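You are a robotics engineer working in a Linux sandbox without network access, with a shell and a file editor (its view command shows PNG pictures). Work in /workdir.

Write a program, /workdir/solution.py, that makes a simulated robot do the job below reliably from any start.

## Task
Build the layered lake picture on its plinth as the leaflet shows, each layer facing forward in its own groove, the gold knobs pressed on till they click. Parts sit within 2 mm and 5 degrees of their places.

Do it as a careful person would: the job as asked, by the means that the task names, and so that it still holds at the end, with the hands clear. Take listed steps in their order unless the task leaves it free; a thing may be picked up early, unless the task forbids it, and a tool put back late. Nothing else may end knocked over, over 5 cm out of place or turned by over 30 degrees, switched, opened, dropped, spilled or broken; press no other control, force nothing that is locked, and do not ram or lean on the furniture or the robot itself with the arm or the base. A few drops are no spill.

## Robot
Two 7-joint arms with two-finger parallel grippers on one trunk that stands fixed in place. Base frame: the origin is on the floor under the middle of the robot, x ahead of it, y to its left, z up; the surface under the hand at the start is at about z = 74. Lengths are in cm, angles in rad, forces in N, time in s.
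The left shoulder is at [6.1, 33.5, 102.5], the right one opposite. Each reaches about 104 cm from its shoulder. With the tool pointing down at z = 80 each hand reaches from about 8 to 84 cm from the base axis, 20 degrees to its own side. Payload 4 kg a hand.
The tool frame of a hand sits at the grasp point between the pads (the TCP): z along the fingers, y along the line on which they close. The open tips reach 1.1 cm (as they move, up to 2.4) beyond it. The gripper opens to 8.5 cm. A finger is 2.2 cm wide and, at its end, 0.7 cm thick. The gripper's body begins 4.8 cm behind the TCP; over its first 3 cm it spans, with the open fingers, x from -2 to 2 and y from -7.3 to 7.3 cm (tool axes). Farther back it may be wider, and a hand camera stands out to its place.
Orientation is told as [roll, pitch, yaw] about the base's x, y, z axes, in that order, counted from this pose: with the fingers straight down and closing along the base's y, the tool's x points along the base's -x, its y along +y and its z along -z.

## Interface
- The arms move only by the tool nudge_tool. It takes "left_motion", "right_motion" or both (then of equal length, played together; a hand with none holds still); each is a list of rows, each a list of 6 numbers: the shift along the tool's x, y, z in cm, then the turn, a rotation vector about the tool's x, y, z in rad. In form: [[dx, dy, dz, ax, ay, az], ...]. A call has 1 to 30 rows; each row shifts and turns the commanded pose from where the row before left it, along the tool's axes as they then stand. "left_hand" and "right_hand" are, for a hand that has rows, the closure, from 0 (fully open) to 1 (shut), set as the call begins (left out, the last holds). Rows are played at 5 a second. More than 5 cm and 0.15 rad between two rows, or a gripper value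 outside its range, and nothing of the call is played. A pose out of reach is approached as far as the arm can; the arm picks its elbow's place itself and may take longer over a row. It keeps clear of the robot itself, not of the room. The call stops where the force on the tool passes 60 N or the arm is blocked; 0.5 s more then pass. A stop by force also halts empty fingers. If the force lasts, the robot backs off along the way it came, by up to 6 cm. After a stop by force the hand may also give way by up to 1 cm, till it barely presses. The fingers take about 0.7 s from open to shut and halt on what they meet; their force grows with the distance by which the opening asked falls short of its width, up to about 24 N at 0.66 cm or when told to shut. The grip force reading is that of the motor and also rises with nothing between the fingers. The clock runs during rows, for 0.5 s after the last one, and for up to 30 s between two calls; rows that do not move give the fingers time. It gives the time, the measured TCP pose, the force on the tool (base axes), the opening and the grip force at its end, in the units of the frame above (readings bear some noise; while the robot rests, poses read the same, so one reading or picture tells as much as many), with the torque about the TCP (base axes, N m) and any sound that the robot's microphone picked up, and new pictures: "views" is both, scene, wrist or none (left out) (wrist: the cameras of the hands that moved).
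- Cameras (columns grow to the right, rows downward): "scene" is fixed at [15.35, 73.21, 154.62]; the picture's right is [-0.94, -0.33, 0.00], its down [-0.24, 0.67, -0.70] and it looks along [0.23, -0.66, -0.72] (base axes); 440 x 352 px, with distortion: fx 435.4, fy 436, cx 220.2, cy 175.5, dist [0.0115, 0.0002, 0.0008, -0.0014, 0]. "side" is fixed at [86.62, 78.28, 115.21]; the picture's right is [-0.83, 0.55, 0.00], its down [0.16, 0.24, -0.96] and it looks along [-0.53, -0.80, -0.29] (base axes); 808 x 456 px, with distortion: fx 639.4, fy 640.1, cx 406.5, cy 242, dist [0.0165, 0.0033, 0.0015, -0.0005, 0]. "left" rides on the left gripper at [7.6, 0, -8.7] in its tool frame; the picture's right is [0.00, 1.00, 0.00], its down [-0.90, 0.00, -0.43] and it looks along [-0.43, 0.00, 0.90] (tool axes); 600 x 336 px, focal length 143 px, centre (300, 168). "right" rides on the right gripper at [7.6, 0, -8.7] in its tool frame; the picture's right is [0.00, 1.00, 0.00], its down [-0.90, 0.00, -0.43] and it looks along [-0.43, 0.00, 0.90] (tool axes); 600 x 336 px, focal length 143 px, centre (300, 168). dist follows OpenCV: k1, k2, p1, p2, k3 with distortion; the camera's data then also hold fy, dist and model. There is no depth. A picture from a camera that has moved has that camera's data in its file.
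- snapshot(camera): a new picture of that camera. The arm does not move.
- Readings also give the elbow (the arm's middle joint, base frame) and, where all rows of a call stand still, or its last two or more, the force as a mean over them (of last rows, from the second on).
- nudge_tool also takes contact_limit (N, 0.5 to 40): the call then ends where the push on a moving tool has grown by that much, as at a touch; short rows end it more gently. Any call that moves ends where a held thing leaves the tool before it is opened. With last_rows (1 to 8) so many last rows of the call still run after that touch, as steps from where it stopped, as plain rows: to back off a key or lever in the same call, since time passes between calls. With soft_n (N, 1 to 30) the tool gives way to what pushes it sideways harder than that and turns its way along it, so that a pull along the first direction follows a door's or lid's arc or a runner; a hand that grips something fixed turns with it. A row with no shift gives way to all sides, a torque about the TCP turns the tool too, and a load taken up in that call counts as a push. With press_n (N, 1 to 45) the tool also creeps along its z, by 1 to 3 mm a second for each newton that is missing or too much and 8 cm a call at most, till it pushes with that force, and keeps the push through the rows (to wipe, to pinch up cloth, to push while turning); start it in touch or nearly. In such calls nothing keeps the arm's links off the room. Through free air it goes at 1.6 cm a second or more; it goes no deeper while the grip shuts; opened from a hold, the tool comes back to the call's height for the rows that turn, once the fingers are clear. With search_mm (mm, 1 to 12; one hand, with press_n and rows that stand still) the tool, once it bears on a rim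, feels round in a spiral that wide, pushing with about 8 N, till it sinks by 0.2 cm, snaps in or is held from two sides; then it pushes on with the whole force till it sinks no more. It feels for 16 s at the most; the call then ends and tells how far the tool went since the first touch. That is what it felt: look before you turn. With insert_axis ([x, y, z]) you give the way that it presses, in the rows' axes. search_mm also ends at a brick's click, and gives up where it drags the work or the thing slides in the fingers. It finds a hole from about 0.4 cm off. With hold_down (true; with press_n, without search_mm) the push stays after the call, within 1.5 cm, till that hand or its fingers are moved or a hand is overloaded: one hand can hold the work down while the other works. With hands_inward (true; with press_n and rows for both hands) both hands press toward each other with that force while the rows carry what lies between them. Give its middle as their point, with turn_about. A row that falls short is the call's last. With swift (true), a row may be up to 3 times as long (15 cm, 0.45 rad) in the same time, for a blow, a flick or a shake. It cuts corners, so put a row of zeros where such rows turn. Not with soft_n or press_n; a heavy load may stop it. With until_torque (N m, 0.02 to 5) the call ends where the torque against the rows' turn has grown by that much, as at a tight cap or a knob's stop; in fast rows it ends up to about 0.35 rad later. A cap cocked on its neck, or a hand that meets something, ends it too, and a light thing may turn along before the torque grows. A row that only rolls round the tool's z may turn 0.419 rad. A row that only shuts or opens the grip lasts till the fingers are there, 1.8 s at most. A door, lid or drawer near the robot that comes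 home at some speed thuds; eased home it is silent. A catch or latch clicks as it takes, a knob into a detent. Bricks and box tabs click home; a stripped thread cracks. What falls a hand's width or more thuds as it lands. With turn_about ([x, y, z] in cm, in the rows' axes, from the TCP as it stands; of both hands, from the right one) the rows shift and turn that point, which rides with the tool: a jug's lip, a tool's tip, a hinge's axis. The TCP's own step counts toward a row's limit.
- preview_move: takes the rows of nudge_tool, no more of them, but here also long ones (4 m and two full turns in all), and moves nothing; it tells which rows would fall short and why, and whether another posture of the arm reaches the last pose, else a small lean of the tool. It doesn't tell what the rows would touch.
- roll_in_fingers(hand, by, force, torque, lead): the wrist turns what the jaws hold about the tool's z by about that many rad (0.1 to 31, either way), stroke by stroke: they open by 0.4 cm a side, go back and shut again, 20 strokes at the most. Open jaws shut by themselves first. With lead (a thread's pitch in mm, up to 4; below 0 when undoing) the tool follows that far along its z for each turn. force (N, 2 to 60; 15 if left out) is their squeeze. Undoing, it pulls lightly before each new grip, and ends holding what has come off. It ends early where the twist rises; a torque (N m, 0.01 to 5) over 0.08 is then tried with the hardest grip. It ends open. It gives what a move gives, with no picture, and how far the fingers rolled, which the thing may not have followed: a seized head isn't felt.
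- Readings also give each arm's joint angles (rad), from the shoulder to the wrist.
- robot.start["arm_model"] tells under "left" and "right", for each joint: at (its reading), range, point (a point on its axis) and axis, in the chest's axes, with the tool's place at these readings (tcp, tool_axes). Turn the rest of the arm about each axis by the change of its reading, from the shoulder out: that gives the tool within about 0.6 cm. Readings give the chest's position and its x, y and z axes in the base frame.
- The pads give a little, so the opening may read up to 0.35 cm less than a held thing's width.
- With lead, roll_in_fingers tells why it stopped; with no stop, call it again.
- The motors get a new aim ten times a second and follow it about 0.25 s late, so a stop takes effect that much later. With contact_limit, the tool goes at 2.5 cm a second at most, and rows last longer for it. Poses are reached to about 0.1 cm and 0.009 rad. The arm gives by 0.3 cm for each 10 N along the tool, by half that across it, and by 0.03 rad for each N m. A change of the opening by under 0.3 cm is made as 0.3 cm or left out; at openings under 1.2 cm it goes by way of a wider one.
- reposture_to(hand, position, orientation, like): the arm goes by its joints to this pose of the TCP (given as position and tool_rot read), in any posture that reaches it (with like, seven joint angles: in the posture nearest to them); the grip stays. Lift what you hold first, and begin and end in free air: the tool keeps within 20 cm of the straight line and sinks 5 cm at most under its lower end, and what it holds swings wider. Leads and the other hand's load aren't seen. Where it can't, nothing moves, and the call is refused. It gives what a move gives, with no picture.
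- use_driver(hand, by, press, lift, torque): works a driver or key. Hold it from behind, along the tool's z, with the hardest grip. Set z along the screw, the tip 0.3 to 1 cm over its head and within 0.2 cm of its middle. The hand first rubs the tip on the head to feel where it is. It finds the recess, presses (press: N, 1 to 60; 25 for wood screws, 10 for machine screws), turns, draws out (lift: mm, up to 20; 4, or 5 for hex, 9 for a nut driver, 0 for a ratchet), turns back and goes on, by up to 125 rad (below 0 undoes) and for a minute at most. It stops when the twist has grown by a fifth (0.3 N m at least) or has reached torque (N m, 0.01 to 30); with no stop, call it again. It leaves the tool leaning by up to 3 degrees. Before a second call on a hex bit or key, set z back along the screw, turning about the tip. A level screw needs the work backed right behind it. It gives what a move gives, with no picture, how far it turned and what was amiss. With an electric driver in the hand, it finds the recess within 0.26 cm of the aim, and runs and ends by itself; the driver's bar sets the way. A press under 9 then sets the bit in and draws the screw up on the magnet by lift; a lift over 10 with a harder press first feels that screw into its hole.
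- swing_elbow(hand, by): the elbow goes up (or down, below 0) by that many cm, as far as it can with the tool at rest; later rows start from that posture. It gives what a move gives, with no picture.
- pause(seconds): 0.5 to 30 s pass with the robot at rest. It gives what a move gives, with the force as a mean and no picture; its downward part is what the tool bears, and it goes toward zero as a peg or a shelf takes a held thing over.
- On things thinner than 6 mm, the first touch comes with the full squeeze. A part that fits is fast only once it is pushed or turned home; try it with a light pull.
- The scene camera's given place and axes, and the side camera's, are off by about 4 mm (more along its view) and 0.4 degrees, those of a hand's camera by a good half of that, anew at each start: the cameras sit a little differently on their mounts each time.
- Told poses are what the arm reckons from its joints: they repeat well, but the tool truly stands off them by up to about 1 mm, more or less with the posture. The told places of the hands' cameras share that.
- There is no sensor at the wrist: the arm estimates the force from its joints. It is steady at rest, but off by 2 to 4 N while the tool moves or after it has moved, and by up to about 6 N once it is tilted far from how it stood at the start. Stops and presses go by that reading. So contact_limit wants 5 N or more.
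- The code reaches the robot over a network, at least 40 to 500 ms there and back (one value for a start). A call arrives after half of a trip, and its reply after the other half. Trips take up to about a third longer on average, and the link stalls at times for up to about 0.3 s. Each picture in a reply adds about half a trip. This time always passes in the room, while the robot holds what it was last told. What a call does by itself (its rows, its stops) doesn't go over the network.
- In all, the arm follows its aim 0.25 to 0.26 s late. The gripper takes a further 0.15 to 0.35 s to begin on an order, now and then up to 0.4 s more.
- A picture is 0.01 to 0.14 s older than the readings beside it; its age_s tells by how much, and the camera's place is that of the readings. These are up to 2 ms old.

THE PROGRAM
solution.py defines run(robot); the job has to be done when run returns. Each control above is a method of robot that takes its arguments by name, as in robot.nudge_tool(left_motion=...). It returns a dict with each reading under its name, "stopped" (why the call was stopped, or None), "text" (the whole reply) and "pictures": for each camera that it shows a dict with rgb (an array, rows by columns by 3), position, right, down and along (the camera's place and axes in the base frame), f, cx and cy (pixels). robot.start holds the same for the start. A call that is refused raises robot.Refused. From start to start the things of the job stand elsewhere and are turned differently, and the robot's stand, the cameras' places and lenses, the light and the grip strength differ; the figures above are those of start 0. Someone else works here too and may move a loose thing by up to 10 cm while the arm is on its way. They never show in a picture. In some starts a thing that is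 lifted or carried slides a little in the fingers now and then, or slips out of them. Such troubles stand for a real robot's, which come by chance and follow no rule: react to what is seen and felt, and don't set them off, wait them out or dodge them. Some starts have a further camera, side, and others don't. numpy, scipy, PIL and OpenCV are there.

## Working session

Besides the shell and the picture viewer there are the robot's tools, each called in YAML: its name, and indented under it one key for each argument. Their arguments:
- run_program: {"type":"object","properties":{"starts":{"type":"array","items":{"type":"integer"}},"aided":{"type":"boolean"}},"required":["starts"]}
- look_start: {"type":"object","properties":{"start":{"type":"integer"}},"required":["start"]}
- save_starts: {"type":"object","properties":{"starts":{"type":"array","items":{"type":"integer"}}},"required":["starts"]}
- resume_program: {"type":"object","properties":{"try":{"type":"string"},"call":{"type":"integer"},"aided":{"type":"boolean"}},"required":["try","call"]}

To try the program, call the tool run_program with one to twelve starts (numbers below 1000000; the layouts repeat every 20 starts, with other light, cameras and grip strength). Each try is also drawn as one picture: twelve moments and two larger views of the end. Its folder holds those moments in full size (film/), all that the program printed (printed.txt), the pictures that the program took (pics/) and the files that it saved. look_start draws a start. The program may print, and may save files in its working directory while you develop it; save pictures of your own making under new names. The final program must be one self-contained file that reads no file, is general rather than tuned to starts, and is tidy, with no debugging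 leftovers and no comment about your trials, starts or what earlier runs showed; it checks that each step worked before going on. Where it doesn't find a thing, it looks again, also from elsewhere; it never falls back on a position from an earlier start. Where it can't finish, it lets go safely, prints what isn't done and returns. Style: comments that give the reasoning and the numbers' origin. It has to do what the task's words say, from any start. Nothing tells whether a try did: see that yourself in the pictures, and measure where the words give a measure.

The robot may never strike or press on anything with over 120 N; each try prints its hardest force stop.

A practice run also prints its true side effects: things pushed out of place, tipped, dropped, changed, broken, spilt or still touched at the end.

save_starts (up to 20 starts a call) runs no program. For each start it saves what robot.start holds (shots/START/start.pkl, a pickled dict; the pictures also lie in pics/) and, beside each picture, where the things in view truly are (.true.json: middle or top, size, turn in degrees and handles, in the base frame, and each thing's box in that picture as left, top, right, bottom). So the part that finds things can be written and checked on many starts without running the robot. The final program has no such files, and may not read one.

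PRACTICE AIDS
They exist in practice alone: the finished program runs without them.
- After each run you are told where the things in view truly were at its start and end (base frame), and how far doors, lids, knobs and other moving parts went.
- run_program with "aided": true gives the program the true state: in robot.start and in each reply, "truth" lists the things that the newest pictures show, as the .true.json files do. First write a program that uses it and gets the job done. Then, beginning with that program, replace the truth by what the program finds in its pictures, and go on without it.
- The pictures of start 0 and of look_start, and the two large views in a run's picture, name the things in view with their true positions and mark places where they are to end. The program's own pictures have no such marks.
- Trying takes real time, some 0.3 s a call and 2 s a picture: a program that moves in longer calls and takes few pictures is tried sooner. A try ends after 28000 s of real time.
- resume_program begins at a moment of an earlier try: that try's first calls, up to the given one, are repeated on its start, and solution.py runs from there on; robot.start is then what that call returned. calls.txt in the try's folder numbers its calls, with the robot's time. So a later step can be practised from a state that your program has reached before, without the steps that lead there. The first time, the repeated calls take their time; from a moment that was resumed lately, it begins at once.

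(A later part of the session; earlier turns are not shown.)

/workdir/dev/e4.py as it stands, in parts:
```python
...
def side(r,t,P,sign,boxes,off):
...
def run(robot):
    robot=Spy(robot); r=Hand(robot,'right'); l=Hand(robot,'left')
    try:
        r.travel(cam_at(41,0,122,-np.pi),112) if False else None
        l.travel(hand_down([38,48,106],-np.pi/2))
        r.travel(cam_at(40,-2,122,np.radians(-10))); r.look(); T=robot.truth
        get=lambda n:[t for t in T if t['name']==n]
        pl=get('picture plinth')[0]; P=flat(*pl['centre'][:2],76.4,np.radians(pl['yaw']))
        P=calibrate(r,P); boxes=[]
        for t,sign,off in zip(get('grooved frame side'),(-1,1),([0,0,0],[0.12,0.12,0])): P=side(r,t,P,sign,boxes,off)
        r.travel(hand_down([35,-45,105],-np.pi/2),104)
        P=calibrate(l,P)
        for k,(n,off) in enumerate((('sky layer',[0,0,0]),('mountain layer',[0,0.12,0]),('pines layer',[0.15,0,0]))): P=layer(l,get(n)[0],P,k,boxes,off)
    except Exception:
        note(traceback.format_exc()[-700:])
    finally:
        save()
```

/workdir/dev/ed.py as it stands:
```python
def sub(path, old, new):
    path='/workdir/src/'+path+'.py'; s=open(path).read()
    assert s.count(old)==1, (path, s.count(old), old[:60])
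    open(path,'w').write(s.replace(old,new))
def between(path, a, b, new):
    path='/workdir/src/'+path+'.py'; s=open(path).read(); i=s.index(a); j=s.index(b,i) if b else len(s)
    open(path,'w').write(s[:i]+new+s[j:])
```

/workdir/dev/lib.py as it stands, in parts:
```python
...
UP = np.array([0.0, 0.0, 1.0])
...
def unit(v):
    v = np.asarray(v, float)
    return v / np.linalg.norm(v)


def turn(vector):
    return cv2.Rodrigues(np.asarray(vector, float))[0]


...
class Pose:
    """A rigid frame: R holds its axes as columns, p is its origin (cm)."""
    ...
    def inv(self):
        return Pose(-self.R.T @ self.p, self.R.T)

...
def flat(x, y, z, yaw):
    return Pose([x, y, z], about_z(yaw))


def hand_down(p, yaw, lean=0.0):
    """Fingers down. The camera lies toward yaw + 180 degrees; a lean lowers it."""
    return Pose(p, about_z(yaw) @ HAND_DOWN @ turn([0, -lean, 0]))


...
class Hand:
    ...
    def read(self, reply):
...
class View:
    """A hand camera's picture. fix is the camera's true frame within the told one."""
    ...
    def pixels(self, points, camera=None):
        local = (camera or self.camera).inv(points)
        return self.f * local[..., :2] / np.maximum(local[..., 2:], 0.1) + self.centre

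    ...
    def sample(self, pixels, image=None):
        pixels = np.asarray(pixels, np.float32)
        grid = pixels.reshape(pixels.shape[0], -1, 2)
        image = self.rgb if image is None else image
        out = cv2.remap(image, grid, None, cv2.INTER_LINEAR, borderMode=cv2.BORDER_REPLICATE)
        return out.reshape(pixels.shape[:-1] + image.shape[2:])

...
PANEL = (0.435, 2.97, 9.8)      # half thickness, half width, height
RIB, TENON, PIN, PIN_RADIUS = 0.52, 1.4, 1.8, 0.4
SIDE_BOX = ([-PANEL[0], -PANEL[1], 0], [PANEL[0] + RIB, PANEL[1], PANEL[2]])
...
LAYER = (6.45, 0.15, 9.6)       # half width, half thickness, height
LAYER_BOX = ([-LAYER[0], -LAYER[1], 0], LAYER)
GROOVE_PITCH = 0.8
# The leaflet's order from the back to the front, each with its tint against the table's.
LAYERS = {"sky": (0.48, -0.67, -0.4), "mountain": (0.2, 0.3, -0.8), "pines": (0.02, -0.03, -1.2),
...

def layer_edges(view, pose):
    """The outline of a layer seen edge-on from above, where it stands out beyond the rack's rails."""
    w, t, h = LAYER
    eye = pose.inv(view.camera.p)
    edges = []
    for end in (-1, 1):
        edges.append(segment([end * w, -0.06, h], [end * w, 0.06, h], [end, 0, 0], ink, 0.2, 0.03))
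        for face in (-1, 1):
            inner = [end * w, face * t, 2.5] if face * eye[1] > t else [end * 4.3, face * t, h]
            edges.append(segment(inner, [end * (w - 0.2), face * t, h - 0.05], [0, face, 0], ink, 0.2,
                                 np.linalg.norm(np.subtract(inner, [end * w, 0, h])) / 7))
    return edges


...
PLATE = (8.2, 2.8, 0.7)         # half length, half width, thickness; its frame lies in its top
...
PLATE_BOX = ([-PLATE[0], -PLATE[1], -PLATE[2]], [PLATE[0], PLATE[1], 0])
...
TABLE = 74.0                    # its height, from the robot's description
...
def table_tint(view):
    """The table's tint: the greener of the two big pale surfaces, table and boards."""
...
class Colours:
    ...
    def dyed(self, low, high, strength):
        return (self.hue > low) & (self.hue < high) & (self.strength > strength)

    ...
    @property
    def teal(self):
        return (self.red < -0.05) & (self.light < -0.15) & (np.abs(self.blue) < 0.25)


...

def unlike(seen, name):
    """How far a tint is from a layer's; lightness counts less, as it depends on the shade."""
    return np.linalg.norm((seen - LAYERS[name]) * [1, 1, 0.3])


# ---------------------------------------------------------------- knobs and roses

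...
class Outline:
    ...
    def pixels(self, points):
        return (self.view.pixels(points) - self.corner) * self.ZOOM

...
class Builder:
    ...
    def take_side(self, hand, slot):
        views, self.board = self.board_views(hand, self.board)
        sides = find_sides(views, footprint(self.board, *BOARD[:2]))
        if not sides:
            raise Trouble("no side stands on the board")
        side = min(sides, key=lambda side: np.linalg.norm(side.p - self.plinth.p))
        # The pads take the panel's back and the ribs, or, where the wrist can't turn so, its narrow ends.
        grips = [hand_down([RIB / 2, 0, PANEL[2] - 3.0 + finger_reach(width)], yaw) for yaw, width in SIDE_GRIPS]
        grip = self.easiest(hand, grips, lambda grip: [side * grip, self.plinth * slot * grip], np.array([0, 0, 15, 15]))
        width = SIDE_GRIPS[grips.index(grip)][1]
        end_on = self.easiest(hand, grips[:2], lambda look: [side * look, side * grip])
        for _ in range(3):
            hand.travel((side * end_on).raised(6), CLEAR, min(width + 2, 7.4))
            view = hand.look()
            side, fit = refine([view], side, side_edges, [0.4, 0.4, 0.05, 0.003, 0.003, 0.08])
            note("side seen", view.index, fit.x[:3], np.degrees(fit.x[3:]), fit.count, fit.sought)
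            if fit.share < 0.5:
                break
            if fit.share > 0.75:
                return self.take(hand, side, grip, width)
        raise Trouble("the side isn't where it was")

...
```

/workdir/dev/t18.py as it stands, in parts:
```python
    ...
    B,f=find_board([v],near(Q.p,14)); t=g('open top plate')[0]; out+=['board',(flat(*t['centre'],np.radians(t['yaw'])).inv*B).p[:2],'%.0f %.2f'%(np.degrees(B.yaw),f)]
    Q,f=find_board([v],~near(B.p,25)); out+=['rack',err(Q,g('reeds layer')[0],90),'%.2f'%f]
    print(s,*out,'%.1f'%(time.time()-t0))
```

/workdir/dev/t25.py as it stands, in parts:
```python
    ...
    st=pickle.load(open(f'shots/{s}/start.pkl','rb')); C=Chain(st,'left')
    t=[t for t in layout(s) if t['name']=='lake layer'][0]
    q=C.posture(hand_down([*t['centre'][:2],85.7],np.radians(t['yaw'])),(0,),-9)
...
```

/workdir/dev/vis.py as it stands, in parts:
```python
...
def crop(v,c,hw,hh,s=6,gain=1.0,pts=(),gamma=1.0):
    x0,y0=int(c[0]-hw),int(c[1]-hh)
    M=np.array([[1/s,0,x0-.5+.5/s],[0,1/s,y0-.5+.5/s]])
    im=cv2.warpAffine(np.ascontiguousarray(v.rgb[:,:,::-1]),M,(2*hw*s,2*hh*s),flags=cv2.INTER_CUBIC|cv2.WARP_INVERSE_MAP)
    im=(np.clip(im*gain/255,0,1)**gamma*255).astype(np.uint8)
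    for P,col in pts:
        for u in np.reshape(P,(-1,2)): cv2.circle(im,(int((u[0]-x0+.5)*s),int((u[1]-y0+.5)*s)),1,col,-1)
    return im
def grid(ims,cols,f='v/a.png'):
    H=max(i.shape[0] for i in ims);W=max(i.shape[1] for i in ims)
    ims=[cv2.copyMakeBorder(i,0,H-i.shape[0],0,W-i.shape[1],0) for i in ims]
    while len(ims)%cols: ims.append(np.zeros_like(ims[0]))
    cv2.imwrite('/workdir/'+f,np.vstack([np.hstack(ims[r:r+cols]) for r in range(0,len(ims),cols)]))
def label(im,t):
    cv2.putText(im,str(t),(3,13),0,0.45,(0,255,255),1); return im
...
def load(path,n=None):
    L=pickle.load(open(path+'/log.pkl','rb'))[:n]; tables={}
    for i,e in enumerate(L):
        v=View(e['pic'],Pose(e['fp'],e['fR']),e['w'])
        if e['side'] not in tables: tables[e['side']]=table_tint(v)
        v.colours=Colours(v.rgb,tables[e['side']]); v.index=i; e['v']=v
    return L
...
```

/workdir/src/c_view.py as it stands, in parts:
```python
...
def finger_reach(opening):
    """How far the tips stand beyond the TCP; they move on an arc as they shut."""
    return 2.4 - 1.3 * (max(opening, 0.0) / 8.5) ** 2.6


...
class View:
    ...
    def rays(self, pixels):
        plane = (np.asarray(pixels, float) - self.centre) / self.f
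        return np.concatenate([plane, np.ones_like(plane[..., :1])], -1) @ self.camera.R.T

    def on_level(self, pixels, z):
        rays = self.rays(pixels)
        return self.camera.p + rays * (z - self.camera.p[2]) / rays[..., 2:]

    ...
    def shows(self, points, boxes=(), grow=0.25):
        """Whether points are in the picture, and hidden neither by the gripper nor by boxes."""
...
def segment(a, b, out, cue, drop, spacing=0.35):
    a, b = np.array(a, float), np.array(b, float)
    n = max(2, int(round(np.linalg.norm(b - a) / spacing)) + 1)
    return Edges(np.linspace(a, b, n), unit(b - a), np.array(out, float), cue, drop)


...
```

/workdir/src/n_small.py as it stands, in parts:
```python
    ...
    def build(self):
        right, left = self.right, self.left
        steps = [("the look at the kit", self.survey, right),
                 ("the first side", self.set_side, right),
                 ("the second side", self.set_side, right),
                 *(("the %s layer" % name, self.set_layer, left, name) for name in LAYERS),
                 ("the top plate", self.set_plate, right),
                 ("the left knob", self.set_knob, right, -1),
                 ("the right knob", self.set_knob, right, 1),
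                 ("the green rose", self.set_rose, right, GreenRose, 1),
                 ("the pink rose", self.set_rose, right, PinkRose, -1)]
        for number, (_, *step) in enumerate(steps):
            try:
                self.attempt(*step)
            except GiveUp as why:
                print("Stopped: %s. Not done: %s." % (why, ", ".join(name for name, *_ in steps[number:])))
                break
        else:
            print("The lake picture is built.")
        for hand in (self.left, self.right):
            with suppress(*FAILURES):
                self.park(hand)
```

```bash
cd /workdir; for s in 1 13 15; do grep -v '^ *\(File\|~\|\^\)' runs/025_start$s/notes.txt | tail -14 | grep -v "^    " | cut -c1-170; echo; done; cat > dev/t66.py <<'E'
exec(open('/workdir/dev/vis.py').read())
out={}; ims=[]
for s in (0,1,2,4,7,8,13,15):
    L=pickle.load(open(f'runs/025_start{s}/log.pkl','rb'))
    first=[e for e in L if e['side']=='right'][0]; table=table_tint(View(first['pic'],Pose(),first['w']))
    S=pickle.load(open(f'runs/025_start{s}/state.pkl','rb'))
    for name,st in S.items():
        E=[e for e in L if e['tag'].startswith('look_down<looks') and st['n']<e['n']<=st['n']+12][:4]
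        out[f'{s}{name}']=(name,E,table,st)
        e=E[2]; v=View(e['pic'],Pose(e['fp'],e['fR']),e['w'])
        ts=[t for x in E for t in x['truth'] if name in t['name']]; t=max(ts,key=lambda t:t['tilt'])
        ims.append(label(crop(v,v.pixels(np.array(t['centre'])),75,55,2),f'{s}{name} {len(E)}'))
    del L
pickle.dump(out,open('dev/drops2.pkl','wb')); grid(ims,5)
E
python3 dev/t66.py
```

```text
survey [55.   1.5 76.4] 0.9205528497695923 [ 53.8 -31.2  74. ] 0.8315867185592651 [ 53.2 -23.4  74.8] 0.6569755673408508 [52.3 27.6 74.8] 0.6150083541870117
cal left [-0.07  0.32  0.32] [ 0.13  0.04 -0.06] [ 0.12 -0.2   0.  ] 577 600
cal right [-0.1  -0.03 -0.08] [-0.05  0.05  0.02] [-0.07  0.03 -0.  ] 569 600
  gripped 5.59 39 N
  board [ 54.1 -23.7  74.8] 0.0 0.812874972820282
  side [ 61.9 -23.1  76.4] 0.53 [0.12 0.33]
  side [ 61.6 -15.3  76.4] 0.45 [0.08 0.45]
side seen 16 [ 0.1   0.13 -0.01] [ 0.01 -0.04 -1.49] 43 80
side seen 17 [-0.01  0.   -0.02] [-0.06 -0.02 -1.02] 37 80
Traceback (most recent call last):
<run_path>.Trouble: the side isn't where it was


survey [43.3  8.4 76.4] 0.8998920917510986 [ 40.  -26.4  74. ] 0.807771623134613 [ 39.4 -18.3  74.8] 0.7062997817993164 [38.2 33.6 74.8] 0.6557788848876953
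cal left [ 0.07 -0.13 -0.01] [ 0.14  0.04 -0.01] [-0.07 -0.1  -0.  ] 594 600
cal right [-0.38 -0.12  0.42] [0.12 0.29 0.11] [ 0.25 -0.03  0.  ] 591 600
   before swing [ 1.4   0.91  1.01  1.14 -0.73  1.45 -1.59]
   #19 t44 swing r {'hand': 'right', 'by': 30} [39.75 15.36 92.93] F [0.8 0.7 0.3] w 8.51 right hand out of reach, approached as far as the arm can: row 1 [ 1.21  0.79  0
  gripped 5.59 26 N
   #30 t61 nudge r {'right_hand': 0.16588235294117648} [ 40.38 -24.05  93.74] F [ 0.7  1.  -0.1] w 7.07 heard: thud 
  board [ 39.7 -18.3  74.8] 3.0000000000000004 0.8168111443519592
Traceback (most recent call last):
<run_path>.Trouble: no side stands on the board


survey [38.2  9.  76.4] 0.9329565167427063 [ 38.5 -26.4  74. ] 0.8365519046783447 [ 38.5 -18.6  74.8] 0.706818163394928 [37.9 31.2 74.8] 0.7294773459434509
cal left [0.02 0.02 0.04] [-0.05 -0.09 -0.07] [0.12 0.   0.  ] 587 600
cal right [-0.35  0.03  0.05] [0.1  0.06 0.02] [ 0.34 -0.21  0.  ] 569 600
  gripped 5.59 29 N
  board [ 38.8 -18.6  74.8] 0.0 0.8038402199745178
  side [ 46.6 -18.   76.4] 0.48 [0.16 0.31]
  side [ 46.6 -11.1  76.4] 0.42 [0.16 0.42]
side seen 16 [-0.23 -0.38  0.01] [-0.03  0.02 -6.4 ] 22 80
Traceback (most recent call last):
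<run_path>.Trouble: the side isn't where it was
```

View /workdir/v/a.png

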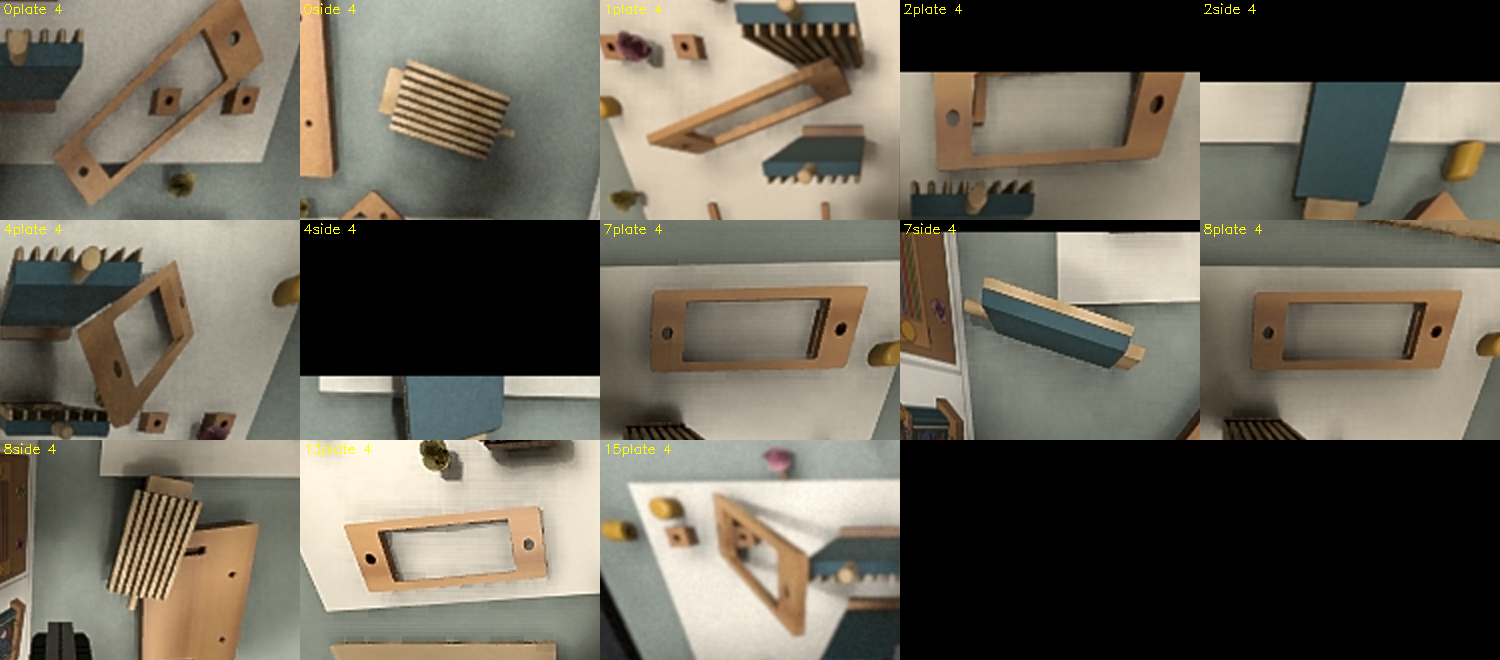

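```bash
cd /workdir; cat > dev/t67.py <<'E'
exec(open('/workdir/dev/vis.py').read())
L=load('runs/025_start13'); ims=[]
for e in L[-2:]:
    v=e['v']; t=[t for t in e['truth'] if 'side' in t['name']]
    c=np.mean([x['centre'] for x in t],0)+[0,0,4.7]
    for x in t:
        P=flat(*x['centre'][:2],76.4,np.radians(x['yaw']))
        print(np.median(v.sample(v.pixels(P([[-.2,y,9.8] for y in (-2.5,-2,-1.5,1.5,2,2.5)])),v.colours.tint),0), np.median(v.sample(v.pixels(P([[.2,y,9.8] for y in (-2.5,-2,-1.5,1.5,2,2.5)])),v.colours.tint),0))
    ims.append(crop(v,v.pixels(c),60,45,5)); v.rgb=v.rgb.copy(); v.rgb[v.colours.teal]=[255,0,255]; ims.append(crop(v,v.pixels(c),60,45,5))
grid(ims,2)
E
python3 dev/t67.py
```

```text
[-0.28  0.14 -0.28] [ 0.09 -0.12 -0.85]
[-0.28  0.14 -0.23] [ 0.12 -0.17 -0.82]
[-0.16  0.13 -0.06] [-0.02 -0.06 -0.75]
[-0.17  0.12 -0.18] [ 0.06 -0.06 -0.4 ]
```

View /workdir/v/a.png

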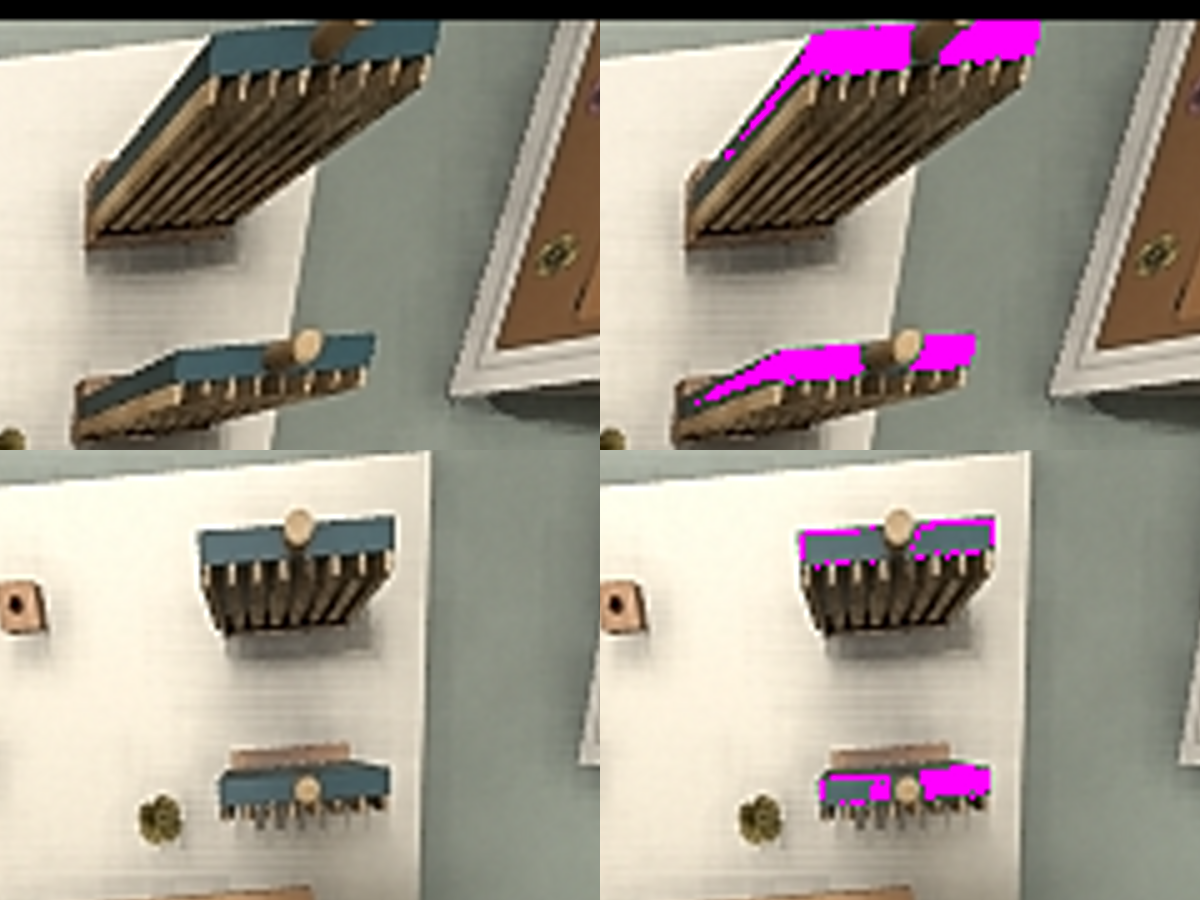

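```bash
cd /workdir; cp -r src bak/src_0800; git mv 2>/dev/null; mv src/n_small.py src/o_small.py; cat > src/g_fallen.py <<'E'


# ---------------------------------------------------------------- fallen parts

X, Y = np.eye(3)[:2]


def border(box, margin, spacing=2.0):
    """Points round a flat box's two long axes, halfway through it and this far outside it."""
    low, high = np.array(box, float)
    thin = np.argmin(high - low)
    middle, half = (low + high) / 2, np.diag((high - low) / 2 + margin)
    a, b = np.delete(half, thin, 0)
    corners = middle + np.array([a + b, a - b, -a - b, b - a])
    return np.concatenate([np.linspace(p, q, int(np.linalg.norm(q - p) / spacing) + 1, endpoint=False)
                           for p, q in zip(corners, np.roll(corners, -1, 0))])


def grips_at(point, inward, closing, width, depth, slants):
    """Grips over an edge, as (slant, tool pose, width): the pads' leading corner passes the point by depth."""
    return [(abs(slant), Pose(point + depth * inward, np.c_[np.cross(y, inward), y, inward] @ turn([0, slant, 0]))
             * Pose([0, 0, -finger_reach(width) - 1.1 * abs(np.tan(slant))]), width)
            for y in (closing, -closing) for slant in slants]


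class Big:
    """A big part. inner points lie on it and outer ones beside it, as it is seen from any side.

    usual holds the grips, as (tool pose, width), in which it can be fitted. others(clear) gives those that
    only serve to hand it over; clear(points) tells whether the pictures show a hole at these points.
    """
    name, box, inner, outer, usual = "", None, None, None, []

    @property
    def middle(self):
        return np.mean(self.box, 0)

    def flipped(self, pose, axis):
        return pose * Pose(self.middle, turn(np.pi * axis)) * Pose(-self.middle)

    def edges(self, view, pose):
        """The outline of its box: the long edges between a face in sight and one out of sight."""
        eye, ends, edges = pose.inv(view.camera.p), np.array(self.box), []
        for k in np.flatnonzero(ends[1] - ends[0] > 2):
            i, j = (k + 1) % 3, (k + 2) % 3
            for a, b in np.ndindex(2, 2):
                out = (2 * a - 1) * np.eye(3)[i], (2 * b - 1) * np.eye(3)[j]
                if ((eye - ends[a]) @ out[0] > 0) != ((eye - ends[b]) @ out[1] > 0):
                    line = ends + np.outer([0.3, -0.3], np.eye(3)[k])
                    line[:, i], line[:, j] = ends[a, i], ends[b, j]
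                    edges.append(segment(*line, out[0] + out[1], any_change, 0.15, 0.4))
        return edges


class Side(Big):
    name, box = "side", SIDE_BOX
    # The tenon and the pin tell its foot from its top.
    inner = np.r_[border(box, -0.4), border(box, -1.8), [[0, y, -0.8] for y in (-1.4, 0, 1.4)], [[0, 0, 10.8]]]
    outer = np.array([p for p in border(box, 0.9, 1.3) if abs(p[1]) > (2.6 if p[2] < 0 else 1.0)])
    # The pads take the panel's back and the ribs, or, where the wrist can't turn so, its narrow ends.
    usual = [(hand_down([RIB / 2, 0, PANEL[2] - 3.0 + finger_reach(width)], yaw), width)
             for yaw, width in ((np.pi / 2, 1.4), (-np.pi / 2, 1.4), (0, 6.0), (np.pi, 6.0))]

    @staticmethod
    def mask(colours):
        return ndimage.binary_closing(~colours.plain | colours.teal, iterations=2)

    def faced(self, pose, views, _):
        """Of the two ways round, the one with more teal on its back."""
        def teal(way):
            back = way([[-PANEL[0], y, z] for y in (-2, -1, 0, 1, 2) for z in (2, 4, 6, 8)])
            return sum(max(unit(back.mean(0) - view.camera.p) @ way.R[:, 0], 0)
                       * (view.sample(view.pixels(back), np.float32(view.colours.teal)).mean() - 0.6)
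                       for view in views if view.shows(back).all())

        return max((pose, self.flipped(pose, UP)), key=teal)

    def others(self, _):
        grips = []
        for z in (1.5, 3.5, 5.5):
            for sign in (-1, 1):
                middle = np.array([RIB / 2, 0, z])
                grips += grips_at(middle + 0.7 * sign * X, -sign * X, Y, 6.0, 1.5, (0, -0.5, 0.5))
                grips += grips_at(middle + PANEL[1] * sign * Y, -sign * Y, X, 1.4, 2.5, (0, -0.5, 0.5))
        return grips


class Layer(Big):
    box = LAYER_BOX
    # The top bar sits deep in the pads. A lean serves where the rack is too near for the elbow.
    usual = [(hand_down([0, 0, LAYER[2] - depth], yaw, lean) * Pose([0, 0, -finger_reach(0)]), 2 * LAYER[1])
             for yaw in (0, np.pi) for lean, depth in ((0, 2.8), (0.45, 2.1))]

    def __init__(self, name, colour, hues, band):
        """colour is its tint against the table's; up to the height band it is solid."""
        self.name, self.colour, self.hues, self.band = name, colour, hues, band
        self.inner = np.r_[border(self.box, -0.4), [[x, 0, band - 0.5] for x in range(-4, 5, 2)]]
        self.outer = np.array([*border(self.box, 0.4), *([x, 0, 8] for x in range(-4, 5, 2) if band < 8)])

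    def unlike(self, seen):
        """How far a tint is from its own; lightness counts less, as it depends on the shade."""
        return np.linalg.norm((seen - self.colour) * [1, 1, 0.3])

    def mask(self, colours):
        if self.hues:
            return colours.dyed(*self.hues, 0.27)
        # Grey, and darker than what lies either side of it; a shadow is wider.
        return (colours.strength < 0.2) & (colours.light < np.minimum(ndimage.grey_closing(colours.light, 35) - 0.35, -0.3))

    def faced(self, pose, _, last):
        """A layer falls on its lower edge and topples over that, so its length keeps its way."""
        even = not 1.5 < self.band < 8          # the outline doesn't tell top from bottom
        if even and pose.R[:, 2] @ (UP + 0.05 * (pose(self.middle) - last.p) * [1, 1, 0]) < 0:
            pose = self.flipped(pose, X)
        return pose if pose.R[:, 0] @ last.R[:, 0] > 0 else self.flipped(pose, UP)

    def others(self, clear):
        """By its faces at any edge, or, with one finger through the cut-out, by a bar's two edges."""
        w, t, h = LAYER
        bar = 1.15 if self.band < 1.5 else 0.97
        rims = [(np.array([s * w, 0, z]), -s * X) for s in (-1, 1) for z in (2.5, 4, 5.5, 7.3, 8.5)]
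        rims += [(np.array([x, 0, h / 2 + s * h / 2]), -s * UP) for s in (-1, 1) for x in (-5.3, -3.8, 3.8, 5.3)]
        grips = []
        for point, inward in rims:
            grips += grips_at(point, inward, Y, 2 * t, 1.9, (0, -0.35, 0.35, -0.7, 0.7, -1.0, 1.0))
            finger = [point + (bar + a) * inward + b * np.cross(inward, Y) for a in (0.5, 1.1) for b in (-1, -0.3, 0.3, 1)]
            if self.band < 8 and clear(np.array(finger)):
                for sign in (-1, 1):
                    grips += grips_at(point + bar / 2 * inward + sign * t * Y, -sign * Y, inward, bar, 2 * t + 0.3, (0, -0.45, 0.45))
        return grips


# The leaflet's order, from the back to the front.
LAYERS = [Layer("sky layer", (0.48, -0.67, -0.4), (-90, -53), 9.6),
          Layer("mountain layer", (0.2, 0.3, -0.8), (45, 90), 4.8),
          Layer("pines layer", (0.02, -0.03, -1.2), None, 3.9),
          Layer("lake layer", (-0.42, 0.43, -0.7), (120, 153), 3.4),
          Layer("boat layer", (0.85, -0.08, -0.95), (-25, 5), 2.0),
          Layer("reeds layer", (-0.15, -0.55, -0.4), (-140, -100), 1.7),
          Layer("window mount", (-0.27, 0.04, -1.15), (153, 195), 1.1)]


class Plate(Big):
    name, box = "top plate", PLATE_BOX
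    inner = np.r_[border(box, -0.35), [[s * 6.0, y, -0.35] for s in (-1, 1) for y in (-1.5, 0, 1.5)]]
    outer = np.r_[border(box, 0.6), [[x, y, -0.35] for x in range(-4, 5, 2) for y in (-1, 1)]]
    # The pads take the long edges, and end 0.6 cm under the plate or on what it lies on.
    usual = [(hand_down([0, 0, finger_reach(2 * PLATE[1]) - PLATE[2] - under], yaw), 2 * PLATE[1])
             for under in (0.6, 0.1) for yaw in (0, np.pi)]

    @staticmethod
    def mask(colours):
        return colours.wood

    def faced(self, pose, *_):
        return pose if pose.R[2, 2] > 0 else self.flipped(pose, X)

    @staticmethod
    def others(_):
        return []


def stain(view, kind, boxes):
    """How many pixels each pixel is from the part's colour, below 0 within it; nan where these boxes are seen."""
    pixels = np.indices(view.rgb.shape[:2])[::-1].reshape(2, -1).T
    known = view.shows(view.on_level(pixels, TABLE), boxes, 0.3) & (view.rays(pixels)[:, 2] < -0.2)
    known = known.reshape(view.rgb.shape[:2])
    mask = ndimage.binary_opening(kind.mask(view.colours) & known, np.ones((2, 2)))
    blobs, _ = ndimage.label(mask)
    mask &= np.bincount(blobs.ravel())[blobs] > 40
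    return np.float32(np.where(known, ndimage.distance_transform_edt(~mask) - ndimage.distance_transform_edt(mask), np.nan))


def find_fallen(views, stains, kind, centre, radius):
    """The pose of a big part that lies anyhow, and its cost: 0 is a perfect fit, 0.35 as good as none.

    Many poses are tried, each with one axis level; the best breed, in ever finer steps.
    """
    points, count = np.float32(np.r_[kind.inner, kind.outer] - kind.middle), len(kind.inner)

    def costs(p, R, far):
        world = points @ np.float32(R).transpose(0, 2, 1) + np.float32(p)[:, None]
        total = np.maximum(TABLE - 0.7 - world[..., 2].min(1), 0)
        for view, pixels in zip(views, stains):
            away = view.sample(view.pixels(world), pixels) * np.linalg.norm(p - view.camera.p, axis=1)[:, None] / view.f
            cost = np.c_[np.clip((away[:, :count] + 0.2) / far, 0, 1), np.clip(0.3 - 1.5 * away[:, count:], 0, 0.6)]
            total = total + np.nan_to_num(cost, nan=0.35).mean(1) / len(views)
        return total

    rng, n, brood = np.random.default_rng(0), 30000, 15
    rolled = np.array([np.roll(np.eye(3), k, 0) for k in range(3)])
    R = Rotation.from_euler("ZX", rng.uniform(-np.pi, np.pi, (n, 2))).as_matrix() @ rolled[rng.integers(3, size=n)]
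    p = np.c_[centre[:2] + rng.uniform(-radius, radius, (n, 2)),
              TABLE + rng.exponential(2.0, n) - (R[:, 2] @ points[:count].T).min(1)]
    for size in 2.5 * 0.8 ** np.arange(16):
        cost = costs(p, R, max(1.5 * size, 0.6))
        best = np.repeat(np.argsort(cost)[:250], brood)
        step = size * rng.normal(size=(len(best), 6)) * rng.random((len(best), 1))
        step[::brood] = 0
        p, R = p[best] + step[:, :3], R[best] @ Rotation.from_rotvec(step[:, 3:] / 5).as_matrix()
        R[1::brood] *= [1, -1, -1]          # one of each brood is turned end over end
    return Pose(p[0], R[0]) * Pose(-kind.middle), cost.min()
E
cat > /tmp/e.py <<'E'
exec(open('/workdir/dev/ed.py').read())
sub('d_models','''        return (self.hue > low) & (self.hue < high) & (self.strength > strength)''','''        return ((self.hue - low) % 360 < high - low) & (self.strength > strength)''')
sub('d_models','''    def teal(self):
        return (self.red < -0.05) & (self.light < -0.15) & (np.abs(self.blue) < 0.25)''','''    def teal(self):                 # darker than the table or, where it shines, bluer
        return (self.red < -0.05) & (np.abs(self.blue) < 0.25) & ((self.light < -0.15) | (self.blue - self.red > 0.2))''')
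sub('d_models','''

def unlike(seen, name):
    """How far a tint is from a layer's; lightness counts less, as it depends on the shade."""
    return np.linalg.norm((seen - LAYERS[name]) * [1, 1, 0.3])
''','')
between('c_view',"# The leaflet's order from the back to the front","\n\ndef layer_edges",'')
E
cat dev/ed.py; python3 /tmp/e.py; grep -n -A4 "^GROOVE_PITCH" src/c_view.py
```

```text
def sub(path, old, new):
    path='/workdir/src/'+path+'.py'; s=open(path).read()
    assert s.count(old)==1, (path, s.count(old), old[:60])
    open(path,'w').write(s.replace(old,new))
def between(path, a, b, new):
    path='/workdir/src/'+path+'.py'; s=open(path).read(); i=s.index(a); j=s.index(b,i) if b else len(s)
    open(path,'w').write(s[:i]+new+s[j:])Traceback (most recent call last):
  File "/tmp/e.py", line 2, in <module>
    sub('d_models','''        return (self.hue > low) & (self.hue < high) & (self.strength > strength)''','''        return ((self.hue - low) % 360 < high - low) & (self.strength > strength)''')
    ~~~^^^^^^^^^^^^^^^^^^^^^^^^^^^^^^^^^^^^^^^^^^^^^^^^^^^^^^^^^^^^^^^^^^^^^^^^^^^^^^^^^^^^^^^^^^^^^^^^^^^^^^^^^^^^^^^^^^^^^^^^^^^^^^^^^^^^^^^^^^^^^^^^^^^^^^^^^^^^^^^^^^^^^^^^^^^^^^^^^^^^^^^^^^^
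  File "<string>", line 3, in sub
AssertionError: ('/workdir/src/d_models.py', 0, '        return (self.hue > low) & (self.hue < high) & (self.')
```

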